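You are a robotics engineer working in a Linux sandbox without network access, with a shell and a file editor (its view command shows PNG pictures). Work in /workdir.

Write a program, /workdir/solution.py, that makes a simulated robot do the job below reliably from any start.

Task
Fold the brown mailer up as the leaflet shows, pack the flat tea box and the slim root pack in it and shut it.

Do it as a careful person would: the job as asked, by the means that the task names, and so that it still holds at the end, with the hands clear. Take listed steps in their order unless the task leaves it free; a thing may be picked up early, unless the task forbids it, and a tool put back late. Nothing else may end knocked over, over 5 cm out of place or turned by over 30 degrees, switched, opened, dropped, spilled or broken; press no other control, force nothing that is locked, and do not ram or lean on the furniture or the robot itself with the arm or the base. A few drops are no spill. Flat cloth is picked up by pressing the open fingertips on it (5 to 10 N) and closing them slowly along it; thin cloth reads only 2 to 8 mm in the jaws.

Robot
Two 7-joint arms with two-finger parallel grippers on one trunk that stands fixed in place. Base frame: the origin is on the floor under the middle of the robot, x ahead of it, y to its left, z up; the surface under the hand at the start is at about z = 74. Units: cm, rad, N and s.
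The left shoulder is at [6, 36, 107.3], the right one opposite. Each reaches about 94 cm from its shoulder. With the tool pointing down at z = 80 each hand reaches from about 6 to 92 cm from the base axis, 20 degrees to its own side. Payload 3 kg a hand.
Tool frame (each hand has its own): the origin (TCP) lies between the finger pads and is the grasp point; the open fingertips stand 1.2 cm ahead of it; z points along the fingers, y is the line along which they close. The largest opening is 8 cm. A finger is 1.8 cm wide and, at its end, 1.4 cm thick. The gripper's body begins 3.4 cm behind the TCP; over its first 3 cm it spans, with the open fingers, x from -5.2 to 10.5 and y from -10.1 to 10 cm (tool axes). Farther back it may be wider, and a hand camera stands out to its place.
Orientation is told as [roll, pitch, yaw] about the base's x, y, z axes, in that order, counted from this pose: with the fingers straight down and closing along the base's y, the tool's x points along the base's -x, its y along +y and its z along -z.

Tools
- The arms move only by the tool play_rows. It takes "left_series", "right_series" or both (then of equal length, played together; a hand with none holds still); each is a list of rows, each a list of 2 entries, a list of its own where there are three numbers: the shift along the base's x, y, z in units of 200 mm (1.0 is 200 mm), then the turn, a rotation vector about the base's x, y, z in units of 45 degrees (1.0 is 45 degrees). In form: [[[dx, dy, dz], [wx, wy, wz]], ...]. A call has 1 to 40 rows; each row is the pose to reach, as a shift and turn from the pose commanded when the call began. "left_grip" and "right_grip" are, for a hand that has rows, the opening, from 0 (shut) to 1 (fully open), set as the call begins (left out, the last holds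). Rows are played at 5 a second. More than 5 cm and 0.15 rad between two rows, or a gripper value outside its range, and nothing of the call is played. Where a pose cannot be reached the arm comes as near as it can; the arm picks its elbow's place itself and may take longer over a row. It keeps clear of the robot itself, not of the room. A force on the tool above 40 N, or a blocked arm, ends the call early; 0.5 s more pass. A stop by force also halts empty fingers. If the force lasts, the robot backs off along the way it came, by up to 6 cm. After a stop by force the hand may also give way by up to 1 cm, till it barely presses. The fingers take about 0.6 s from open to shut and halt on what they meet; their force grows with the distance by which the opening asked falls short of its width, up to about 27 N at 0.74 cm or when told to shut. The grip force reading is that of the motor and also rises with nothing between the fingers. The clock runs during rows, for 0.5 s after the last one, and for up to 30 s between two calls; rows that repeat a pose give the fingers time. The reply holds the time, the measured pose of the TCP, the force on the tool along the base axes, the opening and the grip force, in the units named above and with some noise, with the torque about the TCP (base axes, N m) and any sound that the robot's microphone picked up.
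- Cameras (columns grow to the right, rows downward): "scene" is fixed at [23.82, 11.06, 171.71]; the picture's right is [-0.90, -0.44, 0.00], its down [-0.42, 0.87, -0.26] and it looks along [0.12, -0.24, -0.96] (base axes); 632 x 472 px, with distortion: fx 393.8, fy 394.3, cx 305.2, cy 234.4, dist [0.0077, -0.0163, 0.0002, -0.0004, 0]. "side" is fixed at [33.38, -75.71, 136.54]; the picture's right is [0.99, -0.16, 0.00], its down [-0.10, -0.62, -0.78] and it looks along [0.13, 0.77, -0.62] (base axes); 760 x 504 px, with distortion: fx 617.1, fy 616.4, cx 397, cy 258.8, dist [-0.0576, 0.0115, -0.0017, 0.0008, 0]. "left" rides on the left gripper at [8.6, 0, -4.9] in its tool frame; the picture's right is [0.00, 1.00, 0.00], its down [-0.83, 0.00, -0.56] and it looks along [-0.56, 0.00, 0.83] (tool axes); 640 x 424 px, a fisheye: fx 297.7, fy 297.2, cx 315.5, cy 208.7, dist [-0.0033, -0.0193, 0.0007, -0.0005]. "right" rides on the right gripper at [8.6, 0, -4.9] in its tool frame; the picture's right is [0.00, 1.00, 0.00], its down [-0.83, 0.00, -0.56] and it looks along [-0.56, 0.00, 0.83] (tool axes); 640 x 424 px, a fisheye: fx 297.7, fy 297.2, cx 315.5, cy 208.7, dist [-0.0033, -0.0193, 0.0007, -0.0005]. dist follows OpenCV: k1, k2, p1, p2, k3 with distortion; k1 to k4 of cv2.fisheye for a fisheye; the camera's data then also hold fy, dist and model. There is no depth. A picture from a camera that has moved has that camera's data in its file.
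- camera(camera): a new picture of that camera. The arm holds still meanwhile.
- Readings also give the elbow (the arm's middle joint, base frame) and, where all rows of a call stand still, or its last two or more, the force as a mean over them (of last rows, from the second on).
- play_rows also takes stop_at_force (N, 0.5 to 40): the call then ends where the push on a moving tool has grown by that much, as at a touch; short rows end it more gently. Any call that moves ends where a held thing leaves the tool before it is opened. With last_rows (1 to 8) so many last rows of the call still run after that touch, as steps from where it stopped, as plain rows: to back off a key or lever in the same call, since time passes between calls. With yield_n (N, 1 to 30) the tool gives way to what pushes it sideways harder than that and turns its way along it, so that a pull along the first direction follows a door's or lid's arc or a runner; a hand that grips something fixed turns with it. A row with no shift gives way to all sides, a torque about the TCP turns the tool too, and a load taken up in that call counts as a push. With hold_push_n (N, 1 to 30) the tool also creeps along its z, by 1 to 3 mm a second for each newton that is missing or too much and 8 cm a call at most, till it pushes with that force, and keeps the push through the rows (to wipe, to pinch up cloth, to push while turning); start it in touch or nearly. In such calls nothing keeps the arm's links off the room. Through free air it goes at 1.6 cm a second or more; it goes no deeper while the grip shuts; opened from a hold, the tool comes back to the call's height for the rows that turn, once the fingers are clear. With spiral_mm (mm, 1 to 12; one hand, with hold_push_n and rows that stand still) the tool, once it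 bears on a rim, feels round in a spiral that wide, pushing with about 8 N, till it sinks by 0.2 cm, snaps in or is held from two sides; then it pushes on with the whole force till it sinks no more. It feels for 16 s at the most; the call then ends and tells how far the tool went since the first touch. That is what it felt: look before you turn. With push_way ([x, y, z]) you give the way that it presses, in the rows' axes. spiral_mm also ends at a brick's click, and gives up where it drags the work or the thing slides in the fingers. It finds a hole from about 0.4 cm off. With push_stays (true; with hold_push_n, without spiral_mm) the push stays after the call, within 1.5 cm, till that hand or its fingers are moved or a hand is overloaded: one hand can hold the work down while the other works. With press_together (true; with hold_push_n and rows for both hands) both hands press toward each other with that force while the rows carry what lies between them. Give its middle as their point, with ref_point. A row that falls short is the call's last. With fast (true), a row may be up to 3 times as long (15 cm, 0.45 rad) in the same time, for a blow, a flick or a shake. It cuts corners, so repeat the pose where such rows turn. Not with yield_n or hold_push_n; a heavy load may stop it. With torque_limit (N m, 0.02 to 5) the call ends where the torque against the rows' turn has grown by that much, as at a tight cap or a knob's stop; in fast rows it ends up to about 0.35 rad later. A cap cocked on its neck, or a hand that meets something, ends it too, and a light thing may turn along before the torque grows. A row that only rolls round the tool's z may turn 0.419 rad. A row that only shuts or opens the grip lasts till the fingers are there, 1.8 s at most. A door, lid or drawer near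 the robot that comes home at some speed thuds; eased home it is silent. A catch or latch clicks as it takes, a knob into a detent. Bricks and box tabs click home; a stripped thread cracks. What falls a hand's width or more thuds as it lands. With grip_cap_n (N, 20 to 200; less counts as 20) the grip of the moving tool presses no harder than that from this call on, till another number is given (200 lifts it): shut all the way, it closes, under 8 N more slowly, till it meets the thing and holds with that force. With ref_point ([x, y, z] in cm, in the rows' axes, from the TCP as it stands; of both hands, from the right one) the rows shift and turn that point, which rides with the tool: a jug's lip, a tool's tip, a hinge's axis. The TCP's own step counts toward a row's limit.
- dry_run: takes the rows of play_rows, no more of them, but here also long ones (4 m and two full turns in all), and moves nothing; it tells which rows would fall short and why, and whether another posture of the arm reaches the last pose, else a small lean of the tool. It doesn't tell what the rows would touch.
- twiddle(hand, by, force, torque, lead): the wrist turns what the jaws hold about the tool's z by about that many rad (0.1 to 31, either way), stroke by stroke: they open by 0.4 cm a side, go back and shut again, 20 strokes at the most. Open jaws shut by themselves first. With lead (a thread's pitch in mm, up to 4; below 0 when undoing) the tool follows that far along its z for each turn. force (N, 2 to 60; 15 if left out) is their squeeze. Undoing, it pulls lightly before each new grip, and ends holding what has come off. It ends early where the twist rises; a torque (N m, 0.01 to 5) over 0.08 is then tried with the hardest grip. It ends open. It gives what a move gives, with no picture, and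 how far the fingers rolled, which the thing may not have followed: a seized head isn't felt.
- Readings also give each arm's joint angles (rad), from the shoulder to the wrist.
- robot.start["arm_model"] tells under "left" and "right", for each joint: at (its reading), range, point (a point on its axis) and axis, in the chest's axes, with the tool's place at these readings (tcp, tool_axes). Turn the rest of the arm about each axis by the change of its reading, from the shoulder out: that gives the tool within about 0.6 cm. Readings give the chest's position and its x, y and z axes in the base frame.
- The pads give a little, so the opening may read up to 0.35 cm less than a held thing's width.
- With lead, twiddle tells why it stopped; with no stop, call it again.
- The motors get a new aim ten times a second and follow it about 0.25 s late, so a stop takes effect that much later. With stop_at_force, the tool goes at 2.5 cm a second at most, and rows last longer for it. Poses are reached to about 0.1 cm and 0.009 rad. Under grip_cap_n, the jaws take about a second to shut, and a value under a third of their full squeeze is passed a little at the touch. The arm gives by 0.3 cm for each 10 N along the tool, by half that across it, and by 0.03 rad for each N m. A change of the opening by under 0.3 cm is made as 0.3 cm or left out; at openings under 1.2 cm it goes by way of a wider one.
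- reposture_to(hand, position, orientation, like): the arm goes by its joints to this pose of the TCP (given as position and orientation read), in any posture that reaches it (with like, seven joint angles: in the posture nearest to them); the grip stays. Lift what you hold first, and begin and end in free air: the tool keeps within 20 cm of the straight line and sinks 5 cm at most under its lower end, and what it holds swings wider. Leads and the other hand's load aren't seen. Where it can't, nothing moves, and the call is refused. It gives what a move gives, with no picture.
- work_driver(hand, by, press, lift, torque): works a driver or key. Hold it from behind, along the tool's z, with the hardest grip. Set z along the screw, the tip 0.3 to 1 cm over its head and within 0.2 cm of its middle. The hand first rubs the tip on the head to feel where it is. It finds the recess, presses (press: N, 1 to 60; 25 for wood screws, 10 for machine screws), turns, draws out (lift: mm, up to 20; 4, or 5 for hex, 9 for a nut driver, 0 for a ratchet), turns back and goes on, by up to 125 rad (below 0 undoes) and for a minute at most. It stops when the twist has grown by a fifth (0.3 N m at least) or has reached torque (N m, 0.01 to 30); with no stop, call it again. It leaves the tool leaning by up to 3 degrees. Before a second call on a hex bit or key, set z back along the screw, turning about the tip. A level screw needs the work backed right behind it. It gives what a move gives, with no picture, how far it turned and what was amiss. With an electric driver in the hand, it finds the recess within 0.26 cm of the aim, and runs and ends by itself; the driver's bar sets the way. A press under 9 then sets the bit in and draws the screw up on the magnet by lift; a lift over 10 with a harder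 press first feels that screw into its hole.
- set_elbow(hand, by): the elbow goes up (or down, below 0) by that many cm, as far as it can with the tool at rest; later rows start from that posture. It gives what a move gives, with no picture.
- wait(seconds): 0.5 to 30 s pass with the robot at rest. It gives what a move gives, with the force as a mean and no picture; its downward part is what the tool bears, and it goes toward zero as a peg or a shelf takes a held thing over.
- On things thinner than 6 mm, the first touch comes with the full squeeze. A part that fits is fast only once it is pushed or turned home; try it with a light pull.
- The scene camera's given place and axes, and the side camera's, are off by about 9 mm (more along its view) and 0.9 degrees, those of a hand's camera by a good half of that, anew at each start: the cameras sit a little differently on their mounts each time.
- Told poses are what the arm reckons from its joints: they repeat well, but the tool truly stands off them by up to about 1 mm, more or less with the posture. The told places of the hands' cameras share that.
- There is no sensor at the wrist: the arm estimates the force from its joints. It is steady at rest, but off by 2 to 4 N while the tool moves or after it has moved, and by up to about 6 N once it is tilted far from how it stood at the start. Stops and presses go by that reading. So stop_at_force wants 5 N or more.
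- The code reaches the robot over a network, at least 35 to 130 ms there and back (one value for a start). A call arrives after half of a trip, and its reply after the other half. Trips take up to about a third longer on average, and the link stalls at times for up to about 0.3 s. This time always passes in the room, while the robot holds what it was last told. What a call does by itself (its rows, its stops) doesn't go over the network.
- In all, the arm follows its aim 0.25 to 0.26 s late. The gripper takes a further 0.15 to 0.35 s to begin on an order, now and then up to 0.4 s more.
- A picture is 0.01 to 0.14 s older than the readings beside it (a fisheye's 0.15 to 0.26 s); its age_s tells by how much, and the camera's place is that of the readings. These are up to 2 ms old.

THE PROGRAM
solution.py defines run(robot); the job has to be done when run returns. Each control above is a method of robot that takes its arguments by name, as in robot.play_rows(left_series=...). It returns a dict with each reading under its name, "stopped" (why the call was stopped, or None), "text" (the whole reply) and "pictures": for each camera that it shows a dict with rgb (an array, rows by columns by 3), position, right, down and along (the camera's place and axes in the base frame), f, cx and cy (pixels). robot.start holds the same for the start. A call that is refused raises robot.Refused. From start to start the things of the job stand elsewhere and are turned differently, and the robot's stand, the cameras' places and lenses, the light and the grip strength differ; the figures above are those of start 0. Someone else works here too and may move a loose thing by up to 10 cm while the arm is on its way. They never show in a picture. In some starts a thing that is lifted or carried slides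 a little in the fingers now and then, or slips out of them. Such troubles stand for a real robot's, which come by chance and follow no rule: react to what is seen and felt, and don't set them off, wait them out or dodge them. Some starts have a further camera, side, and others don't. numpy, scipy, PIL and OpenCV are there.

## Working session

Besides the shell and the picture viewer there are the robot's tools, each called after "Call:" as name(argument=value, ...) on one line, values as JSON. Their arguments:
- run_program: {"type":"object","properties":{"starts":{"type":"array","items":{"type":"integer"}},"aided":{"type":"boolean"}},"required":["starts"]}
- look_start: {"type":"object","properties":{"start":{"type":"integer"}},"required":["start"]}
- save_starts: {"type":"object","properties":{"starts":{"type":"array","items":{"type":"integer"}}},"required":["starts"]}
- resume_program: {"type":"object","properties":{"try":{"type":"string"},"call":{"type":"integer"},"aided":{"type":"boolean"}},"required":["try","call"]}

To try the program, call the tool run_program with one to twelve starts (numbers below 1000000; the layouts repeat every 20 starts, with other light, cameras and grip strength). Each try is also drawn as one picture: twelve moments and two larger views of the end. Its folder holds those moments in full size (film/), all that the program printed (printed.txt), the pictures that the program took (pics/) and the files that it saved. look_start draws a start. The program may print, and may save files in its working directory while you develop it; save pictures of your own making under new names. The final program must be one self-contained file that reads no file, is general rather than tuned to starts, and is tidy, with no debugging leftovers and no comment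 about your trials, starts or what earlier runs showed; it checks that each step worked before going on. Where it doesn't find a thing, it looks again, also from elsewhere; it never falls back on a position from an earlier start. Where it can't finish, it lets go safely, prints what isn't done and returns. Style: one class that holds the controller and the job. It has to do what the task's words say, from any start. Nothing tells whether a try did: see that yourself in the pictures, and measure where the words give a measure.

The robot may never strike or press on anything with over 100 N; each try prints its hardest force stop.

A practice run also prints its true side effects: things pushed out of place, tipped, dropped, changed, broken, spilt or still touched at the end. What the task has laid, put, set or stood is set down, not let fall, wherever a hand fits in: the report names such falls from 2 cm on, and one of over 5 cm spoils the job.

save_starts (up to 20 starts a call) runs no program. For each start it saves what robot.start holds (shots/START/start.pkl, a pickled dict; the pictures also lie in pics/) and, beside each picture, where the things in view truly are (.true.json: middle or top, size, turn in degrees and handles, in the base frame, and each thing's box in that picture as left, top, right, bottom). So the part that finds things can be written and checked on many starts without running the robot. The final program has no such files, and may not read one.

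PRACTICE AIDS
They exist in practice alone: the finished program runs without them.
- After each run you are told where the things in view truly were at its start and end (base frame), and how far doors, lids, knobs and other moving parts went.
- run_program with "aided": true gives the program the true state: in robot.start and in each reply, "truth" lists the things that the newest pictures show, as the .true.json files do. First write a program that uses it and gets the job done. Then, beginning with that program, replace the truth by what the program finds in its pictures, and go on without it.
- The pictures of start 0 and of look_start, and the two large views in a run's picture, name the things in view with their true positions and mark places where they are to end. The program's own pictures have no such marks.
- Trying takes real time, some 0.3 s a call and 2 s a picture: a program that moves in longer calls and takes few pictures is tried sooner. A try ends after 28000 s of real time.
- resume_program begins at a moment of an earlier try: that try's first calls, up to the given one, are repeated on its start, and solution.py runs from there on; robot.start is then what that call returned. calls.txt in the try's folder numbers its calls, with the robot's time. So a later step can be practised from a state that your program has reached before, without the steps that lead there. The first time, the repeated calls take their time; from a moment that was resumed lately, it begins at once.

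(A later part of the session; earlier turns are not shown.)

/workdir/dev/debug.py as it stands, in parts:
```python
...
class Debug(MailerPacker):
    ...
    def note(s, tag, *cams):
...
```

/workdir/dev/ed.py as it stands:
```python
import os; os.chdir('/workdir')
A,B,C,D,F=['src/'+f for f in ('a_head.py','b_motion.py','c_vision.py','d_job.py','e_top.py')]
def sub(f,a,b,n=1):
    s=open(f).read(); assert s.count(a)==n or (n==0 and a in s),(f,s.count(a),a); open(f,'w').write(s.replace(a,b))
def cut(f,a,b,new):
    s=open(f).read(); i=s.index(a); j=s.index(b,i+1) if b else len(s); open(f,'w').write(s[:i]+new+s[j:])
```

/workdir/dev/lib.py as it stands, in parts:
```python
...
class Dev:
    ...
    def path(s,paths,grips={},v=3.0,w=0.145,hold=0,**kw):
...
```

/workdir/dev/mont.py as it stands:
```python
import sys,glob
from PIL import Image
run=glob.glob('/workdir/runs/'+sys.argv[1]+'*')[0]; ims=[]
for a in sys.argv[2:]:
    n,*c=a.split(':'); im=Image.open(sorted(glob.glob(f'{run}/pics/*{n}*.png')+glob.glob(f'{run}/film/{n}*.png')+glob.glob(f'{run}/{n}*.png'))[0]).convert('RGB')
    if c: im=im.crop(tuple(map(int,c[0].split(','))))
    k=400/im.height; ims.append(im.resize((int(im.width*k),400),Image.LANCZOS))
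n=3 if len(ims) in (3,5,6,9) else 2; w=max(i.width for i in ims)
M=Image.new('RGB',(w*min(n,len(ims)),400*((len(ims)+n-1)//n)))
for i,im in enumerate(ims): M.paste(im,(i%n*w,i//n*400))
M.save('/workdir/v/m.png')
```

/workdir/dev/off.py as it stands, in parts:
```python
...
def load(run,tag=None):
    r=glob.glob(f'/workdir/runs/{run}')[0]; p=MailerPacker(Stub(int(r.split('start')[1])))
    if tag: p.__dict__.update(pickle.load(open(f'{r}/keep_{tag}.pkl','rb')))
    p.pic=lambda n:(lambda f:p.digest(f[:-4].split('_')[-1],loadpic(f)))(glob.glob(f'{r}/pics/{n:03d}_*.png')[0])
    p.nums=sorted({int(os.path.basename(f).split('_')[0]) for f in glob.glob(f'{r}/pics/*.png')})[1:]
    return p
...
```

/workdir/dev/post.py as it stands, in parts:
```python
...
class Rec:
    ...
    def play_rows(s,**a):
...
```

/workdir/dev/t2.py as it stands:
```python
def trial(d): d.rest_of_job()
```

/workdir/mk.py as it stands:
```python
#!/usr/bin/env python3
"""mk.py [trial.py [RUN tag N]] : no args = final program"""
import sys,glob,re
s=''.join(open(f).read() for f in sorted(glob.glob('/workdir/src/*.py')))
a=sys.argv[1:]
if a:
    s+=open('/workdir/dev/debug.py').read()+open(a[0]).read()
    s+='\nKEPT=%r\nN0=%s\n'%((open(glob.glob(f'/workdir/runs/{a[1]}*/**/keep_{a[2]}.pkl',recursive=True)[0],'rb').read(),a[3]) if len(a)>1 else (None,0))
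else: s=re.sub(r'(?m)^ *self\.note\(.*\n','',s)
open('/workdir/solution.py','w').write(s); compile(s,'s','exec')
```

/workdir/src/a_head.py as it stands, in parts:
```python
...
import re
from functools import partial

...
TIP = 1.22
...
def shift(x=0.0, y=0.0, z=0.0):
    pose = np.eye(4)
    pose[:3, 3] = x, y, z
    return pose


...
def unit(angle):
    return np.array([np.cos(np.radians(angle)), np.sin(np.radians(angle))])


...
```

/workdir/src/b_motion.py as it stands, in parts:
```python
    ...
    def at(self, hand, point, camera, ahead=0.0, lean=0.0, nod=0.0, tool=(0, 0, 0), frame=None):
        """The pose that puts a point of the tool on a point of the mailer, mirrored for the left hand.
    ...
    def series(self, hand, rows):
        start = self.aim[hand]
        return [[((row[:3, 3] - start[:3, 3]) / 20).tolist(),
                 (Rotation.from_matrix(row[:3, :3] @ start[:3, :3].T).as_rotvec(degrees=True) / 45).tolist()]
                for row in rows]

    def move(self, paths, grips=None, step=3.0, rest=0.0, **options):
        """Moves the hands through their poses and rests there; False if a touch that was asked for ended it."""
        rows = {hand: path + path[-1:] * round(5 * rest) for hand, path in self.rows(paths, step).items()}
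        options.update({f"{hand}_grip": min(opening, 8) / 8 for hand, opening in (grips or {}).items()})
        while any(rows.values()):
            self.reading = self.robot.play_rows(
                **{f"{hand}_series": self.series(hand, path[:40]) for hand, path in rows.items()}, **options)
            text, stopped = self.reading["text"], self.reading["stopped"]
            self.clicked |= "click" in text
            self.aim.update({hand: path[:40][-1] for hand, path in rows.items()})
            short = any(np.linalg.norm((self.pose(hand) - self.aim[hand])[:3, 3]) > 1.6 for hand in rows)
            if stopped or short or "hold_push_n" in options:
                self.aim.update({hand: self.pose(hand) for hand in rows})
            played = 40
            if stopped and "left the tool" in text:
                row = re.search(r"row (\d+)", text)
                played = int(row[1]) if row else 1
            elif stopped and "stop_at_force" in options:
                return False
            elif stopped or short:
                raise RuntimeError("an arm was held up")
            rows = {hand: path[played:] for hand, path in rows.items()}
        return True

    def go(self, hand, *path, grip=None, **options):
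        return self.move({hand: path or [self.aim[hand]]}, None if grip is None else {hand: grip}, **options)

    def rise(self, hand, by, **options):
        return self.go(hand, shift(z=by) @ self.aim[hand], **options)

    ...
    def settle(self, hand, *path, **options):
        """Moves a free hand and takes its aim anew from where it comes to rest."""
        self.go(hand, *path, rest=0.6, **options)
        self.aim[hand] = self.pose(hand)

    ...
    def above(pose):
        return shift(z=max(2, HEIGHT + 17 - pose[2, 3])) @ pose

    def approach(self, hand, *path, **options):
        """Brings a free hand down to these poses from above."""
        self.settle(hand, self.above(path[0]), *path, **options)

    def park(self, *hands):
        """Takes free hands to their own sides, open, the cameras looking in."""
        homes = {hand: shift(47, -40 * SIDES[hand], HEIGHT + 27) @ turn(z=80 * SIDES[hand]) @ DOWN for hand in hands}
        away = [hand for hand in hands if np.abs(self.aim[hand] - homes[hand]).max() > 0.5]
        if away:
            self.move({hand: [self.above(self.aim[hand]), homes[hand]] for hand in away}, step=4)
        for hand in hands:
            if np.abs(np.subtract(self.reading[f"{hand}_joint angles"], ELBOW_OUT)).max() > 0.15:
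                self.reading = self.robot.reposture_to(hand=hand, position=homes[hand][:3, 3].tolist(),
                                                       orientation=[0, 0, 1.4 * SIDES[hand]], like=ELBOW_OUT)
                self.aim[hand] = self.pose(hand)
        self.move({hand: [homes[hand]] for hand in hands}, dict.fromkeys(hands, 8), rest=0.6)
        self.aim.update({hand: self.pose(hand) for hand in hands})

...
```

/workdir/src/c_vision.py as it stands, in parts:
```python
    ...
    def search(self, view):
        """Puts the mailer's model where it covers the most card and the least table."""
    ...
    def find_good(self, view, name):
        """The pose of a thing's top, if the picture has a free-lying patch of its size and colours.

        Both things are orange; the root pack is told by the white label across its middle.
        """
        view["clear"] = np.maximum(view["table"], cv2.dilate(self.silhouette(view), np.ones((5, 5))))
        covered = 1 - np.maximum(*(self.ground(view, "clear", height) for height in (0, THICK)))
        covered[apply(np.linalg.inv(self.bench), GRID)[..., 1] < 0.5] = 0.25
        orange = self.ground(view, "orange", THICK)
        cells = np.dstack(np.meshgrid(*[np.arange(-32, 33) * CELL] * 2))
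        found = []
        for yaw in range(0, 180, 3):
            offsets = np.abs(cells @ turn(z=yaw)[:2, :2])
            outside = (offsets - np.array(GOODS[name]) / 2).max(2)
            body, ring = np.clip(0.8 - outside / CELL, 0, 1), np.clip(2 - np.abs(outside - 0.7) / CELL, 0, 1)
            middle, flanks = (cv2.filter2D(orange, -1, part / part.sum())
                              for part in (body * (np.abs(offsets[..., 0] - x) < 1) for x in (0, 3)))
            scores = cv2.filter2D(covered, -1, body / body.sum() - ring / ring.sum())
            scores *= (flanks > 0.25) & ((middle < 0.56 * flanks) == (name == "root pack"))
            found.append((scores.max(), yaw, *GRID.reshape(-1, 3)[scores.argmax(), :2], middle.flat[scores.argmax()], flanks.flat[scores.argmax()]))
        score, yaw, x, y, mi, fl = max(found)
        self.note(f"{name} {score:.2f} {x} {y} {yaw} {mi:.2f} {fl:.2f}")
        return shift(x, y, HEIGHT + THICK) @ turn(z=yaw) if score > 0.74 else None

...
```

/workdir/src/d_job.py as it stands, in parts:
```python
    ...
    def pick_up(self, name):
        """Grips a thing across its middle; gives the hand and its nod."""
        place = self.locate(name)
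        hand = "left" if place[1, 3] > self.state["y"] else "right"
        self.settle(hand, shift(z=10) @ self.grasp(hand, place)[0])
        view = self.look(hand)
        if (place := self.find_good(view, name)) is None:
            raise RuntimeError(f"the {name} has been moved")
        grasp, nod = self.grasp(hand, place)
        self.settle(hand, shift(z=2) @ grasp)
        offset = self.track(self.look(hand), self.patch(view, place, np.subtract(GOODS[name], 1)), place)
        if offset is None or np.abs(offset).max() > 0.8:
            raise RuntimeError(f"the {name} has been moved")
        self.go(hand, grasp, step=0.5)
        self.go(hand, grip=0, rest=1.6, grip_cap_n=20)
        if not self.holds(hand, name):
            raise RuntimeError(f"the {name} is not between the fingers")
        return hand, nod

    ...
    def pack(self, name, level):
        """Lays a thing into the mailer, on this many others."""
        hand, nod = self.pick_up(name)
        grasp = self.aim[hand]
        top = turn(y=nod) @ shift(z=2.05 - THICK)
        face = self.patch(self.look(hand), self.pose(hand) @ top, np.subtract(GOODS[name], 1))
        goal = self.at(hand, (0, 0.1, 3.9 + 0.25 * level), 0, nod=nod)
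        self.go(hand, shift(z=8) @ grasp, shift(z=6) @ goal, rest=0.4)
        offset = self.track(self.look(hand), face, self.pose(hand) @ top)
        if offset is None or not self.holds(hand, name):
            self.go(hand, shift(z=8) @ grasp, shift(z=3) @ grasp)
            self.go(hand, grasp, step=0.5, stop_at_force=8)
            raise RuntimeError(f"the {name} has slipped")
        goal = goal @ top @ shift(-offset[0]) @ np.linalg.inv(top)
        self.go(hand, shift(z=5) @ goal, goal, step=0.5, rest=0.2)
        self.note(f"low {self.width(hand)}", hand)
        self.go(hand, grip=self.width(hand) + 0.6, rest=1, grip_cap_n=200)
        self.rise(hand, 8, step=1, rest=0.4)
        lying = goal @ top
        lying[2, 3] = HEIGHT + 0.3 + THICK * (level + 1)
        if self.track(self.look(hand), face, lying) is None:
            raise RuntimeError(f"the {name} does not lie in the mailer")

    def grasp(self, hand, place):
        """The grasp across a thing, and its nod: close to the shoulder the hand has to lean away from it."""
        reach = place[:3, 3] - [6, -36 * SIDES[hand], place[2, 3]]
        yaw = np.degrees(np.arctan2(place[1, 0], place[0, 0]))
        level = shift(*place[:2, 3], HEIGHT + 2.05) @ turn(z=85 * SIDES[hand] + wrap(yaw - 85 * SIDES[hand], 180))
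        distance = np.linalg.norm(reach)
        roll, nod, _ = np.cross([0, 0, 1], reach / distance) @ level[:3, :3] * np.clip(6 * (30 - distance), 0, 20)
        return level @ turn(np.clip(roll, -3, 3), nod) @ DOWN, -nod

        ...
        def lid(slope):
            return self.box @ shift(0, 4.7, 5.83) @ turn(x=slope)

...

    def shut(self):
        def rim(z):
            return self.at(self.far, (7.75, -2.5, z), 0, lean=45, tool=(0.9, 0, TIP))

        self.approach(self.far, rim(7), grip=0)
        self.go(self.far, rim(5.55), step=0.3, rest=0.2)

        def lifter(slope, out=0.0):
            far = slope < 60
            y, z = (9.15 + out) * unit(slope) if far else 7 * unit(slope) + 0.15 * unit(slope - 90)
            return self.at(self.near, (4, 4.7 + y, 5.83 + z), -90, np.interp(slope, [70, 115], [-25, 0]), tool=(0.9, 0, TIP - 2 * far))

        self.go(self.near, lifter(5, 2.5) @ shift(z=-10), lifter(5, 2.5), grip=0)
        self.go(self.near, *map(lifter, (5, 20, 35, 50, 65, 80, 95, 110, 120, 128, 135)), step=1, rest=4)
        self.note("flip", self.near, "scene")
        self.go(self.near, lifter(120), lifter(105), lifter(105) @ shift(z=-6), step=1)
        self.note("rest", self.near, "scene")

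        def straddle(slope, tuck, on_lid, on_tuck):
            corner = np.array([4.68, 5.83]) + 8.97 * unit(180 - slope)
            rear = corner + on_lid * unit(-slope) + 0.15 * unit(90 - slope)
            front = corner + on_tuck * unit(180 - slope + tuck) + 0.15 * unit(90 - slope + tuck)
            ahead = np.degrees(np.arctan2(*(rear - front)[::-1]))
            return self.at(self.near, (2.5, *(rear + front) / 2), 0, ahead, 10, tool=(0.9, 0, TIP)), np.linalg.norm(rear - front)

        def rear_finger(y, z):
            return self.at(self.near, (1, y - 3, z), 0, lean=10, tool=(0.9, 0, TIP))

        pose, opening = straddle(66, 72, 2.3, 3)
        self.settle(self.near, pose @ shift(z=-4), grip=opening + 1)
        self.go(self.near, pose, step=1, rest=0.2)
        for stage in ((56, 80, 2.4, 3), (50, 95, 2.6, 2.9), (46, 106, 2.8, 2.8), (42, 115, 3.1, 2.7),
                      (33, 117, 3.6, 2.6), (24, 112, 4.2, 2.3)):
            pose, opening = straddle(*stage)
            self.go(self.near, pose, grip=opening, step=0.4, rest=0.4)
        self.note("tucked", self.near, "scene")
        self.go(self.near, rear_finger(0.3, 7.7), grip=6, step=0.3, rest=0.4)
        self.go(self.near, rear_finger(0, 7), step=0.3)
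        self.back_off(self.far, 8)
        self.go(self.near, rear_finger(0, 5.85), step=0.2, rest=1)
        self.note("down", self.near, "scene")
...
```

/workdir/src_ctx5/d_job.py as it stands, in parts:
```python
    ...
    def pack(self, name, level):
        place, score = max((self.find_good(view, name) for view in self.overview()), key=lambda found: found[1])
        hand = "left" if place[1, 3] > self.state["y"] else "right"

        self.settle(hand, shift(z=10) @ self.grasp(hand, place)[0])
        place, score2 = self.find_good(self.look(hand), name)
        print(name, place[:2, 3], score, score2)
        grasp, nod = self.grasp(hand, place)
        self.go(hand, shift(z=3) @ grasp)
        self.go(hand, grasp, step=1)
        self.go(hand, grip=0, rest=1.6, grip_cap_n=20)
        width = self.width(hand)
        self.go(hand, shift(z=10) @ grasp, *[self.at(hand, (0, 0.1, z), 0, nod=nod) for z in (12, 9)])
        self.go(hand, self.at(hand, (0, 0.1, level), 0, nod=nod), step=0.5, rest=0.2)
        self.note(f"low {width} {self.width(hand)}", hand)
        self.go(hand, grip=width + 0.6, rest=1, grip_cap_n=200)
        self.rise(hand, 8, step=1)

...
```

```bash
cd /workdir && python3 dev/mont.py 060 388_scene:190,130,400,330 391_scene:190,130,400,330 401_scene:190,130,400,330 387_left:100,60,540,424 400_left:100,60,540,424 406_left:100,60,540,424; python3 - <<'E'
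import pickle,numpy as np
np.set_printoptions(precision=2,suppress=True,linewidth=200)
for o in pickle.load(open(f'/workdir/runs/060_start18/log.pkl','rb')):
    if o['n'] in (251,253,265,267,269,271): print(o['n'],np.array(o['left_joint angles']),o['left_elbow'],o['left_orientation'])
    if o['n'] in (333,354,361): print(o['n'],np.array(o['right_joint angles']),o['right_elbow'])
s=pickle.load(open('/workdir/shots/0/start.pkl','rb')); print([j['range'] for j in s['arm_model']['left']['joints']] if 'joints' in s['arm_model']['left'] else s['arm_model']['left'])
E
```

```text
251 [-1.95  0.56  1.95  3.   -0.88  0.65 -1.28] [7.99, 51.9, 135.79] [-0.05, -0.061, -2.143]
253 [-1.57  0.19  1.64  3.01 -0.62  0.27 -1.45] [14.19, 41.41, 138.4] [-0.054, -0.065, -2.143]
265 [-1.95  0.54  1.95  3.   -0.88  0.64 -1.28] [8.11, 51.49, 136.0] [-0.049, -0.054, -2.148]
267 [-0.54  0.19  0.6   2.97 -0.7   0.13 -1.39] [19.21, 38.4, 137.1] [-0.056, -0.057, -2.149]
269 [-0.26  0.28  0.27  2.9  -0.99  0.08 -1.15] [22.4, 38.09, 135.39] [-0.056, -0.049, -2.147]
333 [-1.17  1.4   1.02  2.62 -1.87  0.37 -0.14] [24.89, -62.6, 108.41]
354 [-1.44  1.23  1.16  2.81 -1.48  0.37 -0.47] [17.49, -65.59, 114.7]
361 [-1.47  1.23  1.22  2.83 -1.42  0.39 -0.48] [16.7, -65.8, 115.32]
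{'at': [0.24976, 0.03508, 0.09599, 2.14972, -0.00384, 0.95749, 0.34767], 'range': [[-2.86234, 2.86234], [-1.72788, 1.72788], [-2.86234, 2.86234], [0.10472, 3.03687], [-2.86234, 2.86234], [-0.57596, 3.12414], [-3.64774, 2.07694]], 'point': [[6.0, 36.0, 0.0], [6.0, 36.0, 0.0], [7.07, 35.73, 31.58], [14.83, 32.93, 31.29], [48.82, 20.64, 15.92], [48.82, 20.64, 15.92], [57.08, 17.64, 5.21]], 'axis': [[0.0, 0.0, -1.0], [0.2472, 0.969, 0.0], [-0.0339, 0.0087, -0.9994], [0.3388, 0.9409, -0.0034], [-0.7684, 0.2787, 0.576], [0.3408, 0.9401, -0.0003], [0.0005, 0.0001, 1.0]], 'slides': [False, False, False, False, False, False, False], 'tcp': [57.08, 17.64, -4.79], 'tool_axes': [[-1.0, 0.0001, 0.0005], [0.0001, 1.0, -0.0001], [-0.0005, -0.0001, -1.0]]}
```

View /workdir/v/m.png

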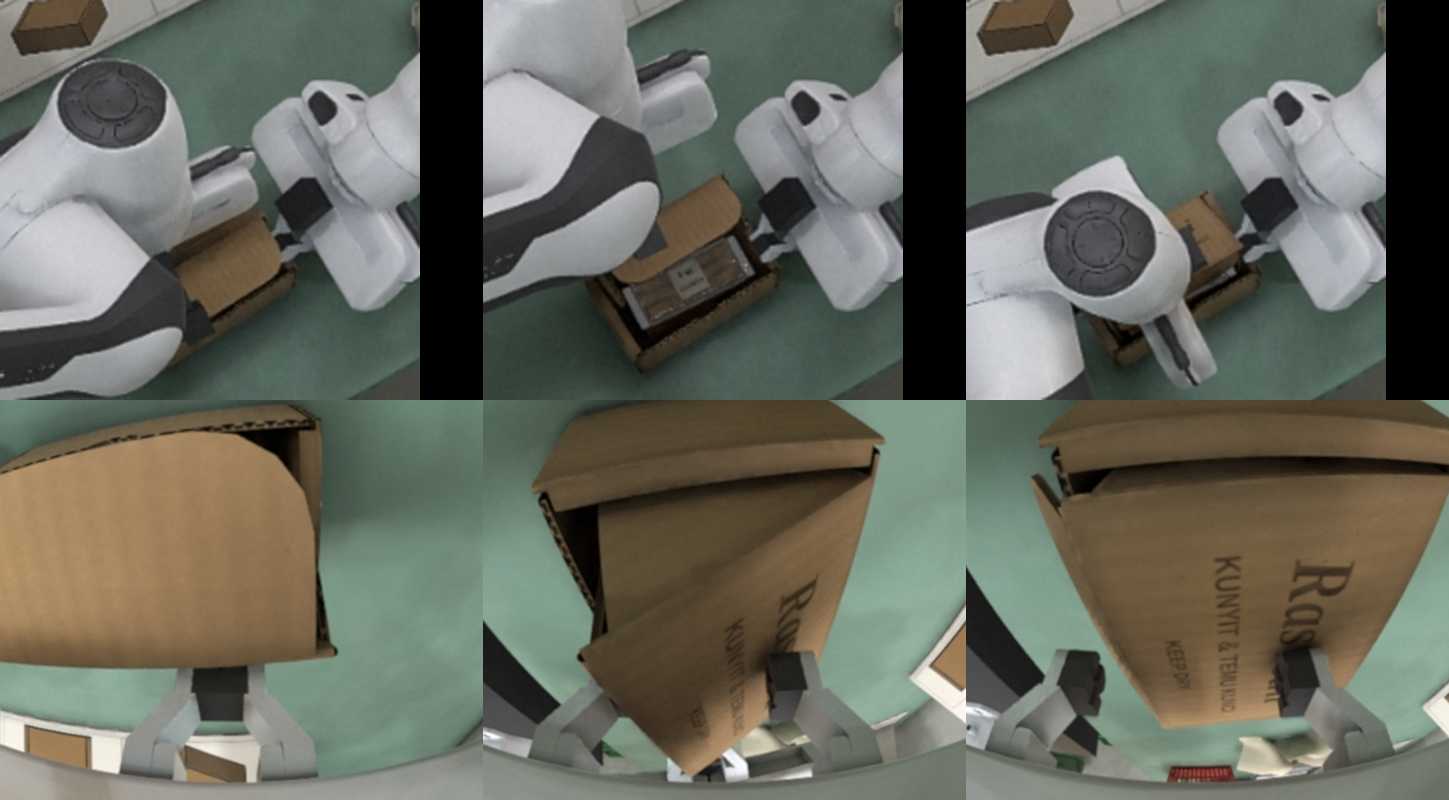

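```bash
cd /workdir && python3 - <<'E'
exec(open('/workdir/dev/ed.py').read())
cut(B,'        rows = {hand: path + path[-1:]','    def go(','''        paths = {hand: path + path[-1:] * round(5 * rest) for hand, path in self.rows(paths, step).items()}
        options.update({f"{hand}_grip": min(opening, 8) / 8 for hand, opening in (grips or {}).items()})
        while any(paths.values()):
            rows = self.rows(paths, max(step, 1))
            self.reading = self.robot.play_rows(
                **{f"{hand}_series": self.series(hand, path[:40]) for hand, path in rows.items()}, **options)
            text, stopped = self.reading["text"], self.reading["stopped"]
            self.clicked |= "click" in text
            last = re.search(r"row (\\d+)", text) if stopped else None
            played = int(last[1]) if last else 40
            self.aim.update({hand: path[:played][-1] for hand, path in rows.items()})
            short = any(np.linalg.norm((self.pose(hand) - self.aim[hand])[:3, 3]) > 1.6 for hand in rows)
            if stopped or short or "hold_push_n" in options:
                self.aim.update({hand: self.pose(hand) for hand in rows})
            if stopped and "stop_at_force" in options:
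                return False
            if (stopped or short) and "left the tool" not in text:
                raise RuntimeError("an arm was held up")
            paths = {hand: path[played:] for hand, path in rows.items()}
        return True

''')
sub(B,'''        if away:
            self.move({hand: [self.above(self.aim[hand]), homes[hand]] for hand in away}, step=4)
''','''        if away:
            with suppress(RuntimeError):
                self.move({hand: [self.above(self.aim[hand]), homes[hand]] for hand in away}, step=4)
''')
sub(A,'from functools','from contextlib import suppress\nfrom functools')
cut(D,'    def shut(self)','        def lifter','''    def shut(self):
        """Holds the mailer down by a side wall, swings the lid over and steers its tuck flap in."""
        def rim(z):
            return self.at(self.far, (7.8, -0.8, z), 0, lean=52, tool=(0.9, 0, TIP))

        self.approach(self.far, rim(7), grip=4)
        self.go(self.far, rim(5.45), step=0.3, rest=0.2)
        if self.state["lid"] < 0:
            self.raise_lid(self.near)
        self.tuck_in(self.near)
        self.rise(self.far, 2)
        self.park(self.near)

    def raise_lid(self, hand):
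''')
cut(D,'        def lifter',None,'''        def lifter(slope, out=0.0):
            by_end = slope < 60
            y, z = (9.15 + out) * unit(slope) if by_end else 7 * unit(slope) + 0.15 * unit(slope - 90)
            ahead = np.interp(slope, [70, 115], [-25, 0])
            return self.at(hand, (3, 4.7 + y, 5.83 + z), -90, ahead, tool=(0.9, 0, TIP - 2 * by_end))

        self.go(hand, lifter(5, 2.5) @ shift(z=-10), lifter(5, 2.5), grip=0)
        self.go(hand, *map(lifter, (*range(5, 111, 15), 120, 128, 135)), step=1, rest=4)
        self.note("flip", hand, "scene")
        self.go(hand, lifter(120), lifter(105), lifter(105) @ shift(z=-6), step=1)
        self.note("rest", hand, "scene")

    def tuck_in(self, hand):
        """With one finger on the lid and one on its flap, curls the flap in and lowers the lid."""
        def straddle(slope, tuck, on_lid, on_tuck):
            corner = np.array([4.68, 5.83]) + 8.97 * unit(180 - slope)
            rear = corner + on_lid * unit(-slope) + 0.15 * unit(90 - slope)
            front = corner + on_tuck * unit(180 - slope + tuck) + 0.15 * unit(90 - slope + tuck)
            ahead = np.degrees(np.arctan2(*(rear - front)[::-1]))
            pose = self.at(hand, (2.5, *(rear + front) / 2), 0, ahead, 10, tool=(0.9, 0, TIP))
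            return pose, np.linalg.norm(rear - front)

        pose, opening = straddle(66, 72, 2.3, 3)
        self.settle(hand, pose @ shift(z=-4), grip=opening + 1)
        self.go(hand, pose, step=1, rest=0.2)
        for stage in ((56, 80, 2.4, 3), (50, 95, 2.6, 2.9), (46, 106, 2.8, 2.8), (42, 115, 3.1, 2.7),
                      (33, 117, 3.6, 2.6), (24, 112, 3.9, 2.3), (15, 104, 3.9, 1.3), (7, 96, 4.2, 0.2),
                      (-1.5, 88, 4.2, -0.7)):
            pose, opening = straddle(*stage)
            self.go(hand, pose, grip=opening, step=0.4, rest=0.4)
            self.note(f"{stage[0]}", hand, "scene")
        self.rise(hand, 1, step=0.3)
''')
cut(D,'        lying = goal @ top','    def grasp','\n')
sub(D,'self.rise(hand, 8, step=1, rest=0.4)','self.rise(hand, 8, step=1)')
sub(D,'np.clip(6 * (30 - distance), 0, 20)','np.clip(4 * (33 - distance), 0, 22)')
sub(D,'np.clip(roll, -3, 3)','np.clip(roll, -7, 7)')
sub(D,'self.settle(hand, shift(z=2) @ grasp)','self.settle(hand, shift(z=2.2) @ grasp, step=1.5)')
sub(C,', middle.flat[scores.argmax()], flanks.flat[scores.argmax()]','')
sub(C,'score, yaw, x, y, mi, fl','score, yaw, x, y'); sub(C,' {mi:.2f} {fl:.2f}','')
E
./mk.py dev/t2.py; python3 dev/post.py | grep -E "^(park|shut|raise|tuck|pick|pack)"; ./mk.py dev/t2.py 060 8 331; python3 - <<'E'
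import pickle
for o in pickle.load(open(f'/workdir/runs/060_start18/log.pkl','rb'))+pickle.load(open(f'/workdir/runs/055_start18/log.pkl','rb'))[-8:]:
    if o['n'] in (253,361,176,177): print(o['n'],o['stopped'])
E
```

```text
park@rest_of_job:1008 r lim x1 9:0.10/2
pick_up:781 l lim x1 6:0.08/4
pick_up:786 l lim x1 6:0.08/4
pack:806 l lim x1 6:0.09/4
shut:864 l lim x2 16:0.09/2 12:0.09/2
253 stopped in row 3 (left hand): the arm was blocked (arm near the robot's body); the commanded pose is now the measured one
361 None
176 None
177 None
```

Call:
resume_program(try="060_start18", call=331, aided=true)

```text
start 18: the program ran to its end; ended at 699 s after 49 calls; force stops 0; side effects: none; picture: runs/061_start18/film.png
truly, at the start (base frame, cm): brown mailer middle [42.0, 3.2, 74.1], turned -107.0 degrees; flat tea box middle [43.3, -25.8, 74.8], turned 24.0 degrees; brown mailer inside top [42.4, 3.1, 74.3], turned -107.0 degrees; slim root pack middle [32.5, 27.4, 74.8], turned 57.0 degrees; brown mailer right lid wing middle [53.5, -9.6, 74.1], turned to 0.0 degrees (shut 90.0, open 0.0); brown mailer right back ear middle [46.2, -8.0, 74.1], turned to 0.0 degrees (shut 90.0, open 0.0); brown mailer right inner wall middle [36.9, -13.0, 74.1], turned to -0.0 degrees (shut 90.0, open 0.0); brown mailer right wall top middle [37.9, -10.0, 74.1], turned to -0.0 degrees (shut 90.0, open 0.0); brown mailer right outer wall middle [38.8, -7.0, 74.1], turned to -0.0 degrees (shut 90.0, open 0.0); muslin middle [48.7, -40.4, 75.8], its own corners [[57.9, -41.8, 74.5], [53.9, -35.1, 74.1], [40.8, -33.8, 74.1], [45.4, -50.1, 74.1]], 23% lying open; brown mailer lid middle [56.2, -1.2, 74.1], turned to -0.0 degrees (shut 90.0, open 0.0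); brown mailer back wall middle [49.2, 1.0, 74.1], turned to -0.0 degrees (shut 90.0, open 0.0); brown mailer left inner wall middle [47.1, 19.4, 74.1], turned to -0.0 degrees (shut 90.0, open 0.0); brown mailer tuck flap middle [62.8, -3.3, 74.1], turned to -0.0 degrees (shut 90.0, open 0.0); brown mailer right front ear middle [32.2, -3.6, 74.1], turned to -0.0 degrees (shut 90.0, open 0.0); brown mailer left wall top middle [46.2, 16.5, 74.1], turned to -0.0 degrees (shut 90.0, open 0.0)
truly, at the end (base frame, cm): brown mailer middle [39.3, -0.6, 74.1], turned -91.0 degrees; flat tea box middle [39.3, -0.4, 75.1], turned 89.0 degrees; slim root pack middle [39.1, -0.8, 76.8], turned 85.0 degrees; muslin middle [48.7, -40.4, 75.8], its own corners [[57.9, -41.8, 74.5], [53.9, -35.1, 74.1], [40.8, -33.8, 74.1], [45.4, -50.1, 74.1]], 23% lying open; folded yellow t-shirt middle [44.6, 59.3, 76.9], turned -89.0 degrees; folded yellow t-shirt middle [46.3, 59.8, 74.9], turned -92.0 degrees; steel platter middle [52.4, -61.4, 75.2], turned -91.0 degrees; basket middle [34.9, -61.2, 76.5], turned -91.0 degrees; brown mailer right wall top middle [39.2, -8.1, 79.9], turned to 90.0 degrees (shut 90.0, open 0.0); brown mailer left wall top middle [39.4, 6.9, 79.9], turned to 88.3 degrees (shut 90.0, open 0.0); brown mailer right outer wall middle [39.2, -8.5, 77.0], turned to 89.5 degrees (shut 90.0, open 0.0); brown mailer right lid wing middle [39.2, -7.2, 78.1], turned to 92.9 degrees (shut 90.0, open 0.0); brown mailer right inner wall middle [39.2, -7.7, 77.1], turned to 89.3 degrees (shut 90.0, open 0.0); brown mailer left outer wall middle [39.4, 7.3, 77.0], turned to 89.5 degrees (shut 90.0, open 0.0); brown mailer left lid wing middle [39.4, 6.0, 78.1], turned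 to 92.2 degrees (shut 90.0, open 0.0); yellow t-shirt middle [77.8, 61.2, 78.6], its own corners (two of the hem, then the upper outer ends) [[66.8, 60.2, 74.6], [79.5, 63.1, 74.5], [68.2, 49.3, 74.9], [70.7, 67.3, 74.5]], the middle of its top edge [90.4, 57.8, 74.7], 13% lying open
truly, parts that move: brown mailer right lid wing turns from 90 (shut) to 0 (open) degrees: 0 at the start, -0.8 to 160.4 on the way, 92.9 at the end; brown mailer right back ear turns from 90 (shut) to 0 (open) degrees: 0 at the start, 0 to 0 on the way, 0 at the end; brown mailer right inner wall turns from 90 (shut) to 0 (open) degrees: -0 at the start, -0 to 89.3 on the way, 89.3 at the end; brown mailer right wall top turns from 90 (shut) to 0 (open) degrees: -0 at the start, -0 to 90.2 on the way, 90 at the end; brown mailer right outer wall turns from 90 (shut) to 0 (open) degrees: -0 at the start, -0 to 90.4 on the way, 89.5 at the end; brown mailer lid turns from 90 (shut) to 0 (open) degrees: -0 at the start, -120.3 to 91.5 on the way, 86.6 at the end; brown mailer back wall turns from 90 (shut) to 0 (open) degrees: -0 at the start, -0 to 91.3 on the way, 89.8 at the end; brown mailer left inner wall turns from 90 (shut) to 0 (open) degrees: -0 at the start, -0 to 91 on the way, 91 at the end
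339 flip e(-0.09,-0.28,1.6) b91 l40 Fr(-0,-1,13)
342 rest e(-0.09,-0.28,1.6) l9 Fr(-0,-0,12)
347 56 e(-0.09,-0.38,1.6) l30 t88 Fr(1,-1,12)
350 50 e(-0.09,-0.38,1.6) l37 t103 Fr(1,-1,12)
353 46 e(-0.09,-0.28,1.6) l41 t112 Fr(1,-1,11)
356 42 e(-0.09,-0.28,1.6) l45 t118 Fr(1,-1,11)
359 33 e(-0.09,-0.28,1.6) l54 t122 Fr(1,-1,11)
362 24 e(-0.09,-0.18,0.6) l63 t117 Fr(2,-1,9)
365 15 e(-0.19,-0.28,1.6) l70 t114 Fr(3,-1,9)
368 7 e(-0.19,-0.28,0.6) b89 l80 t97 Fl(-4,-4,11) Fr(4,-1,9)
371 -1.5 e(-0.19,-0.18,0.6) l92 t88 Fl(1,-1,7) Fr(3,-1,9)
380 measured 2 0.016 90 88 83 86 e(-0.00,0.02,-0.3) l87 t93
KEEP 9 380 698.4
ALL DONE
```

```bash
cd /workdir && ls && wc -l src/*.py
```

```text
dev
mk.py
mk.sh
pics
runs
shots
solution.py
src
src_ctx5
start0
v
   82 src/a_head.py
  153 src/b_motion.py
  253 src/c_vision.py
  415 src/d_job.py
   57 src/e_top.py
  960 total
```

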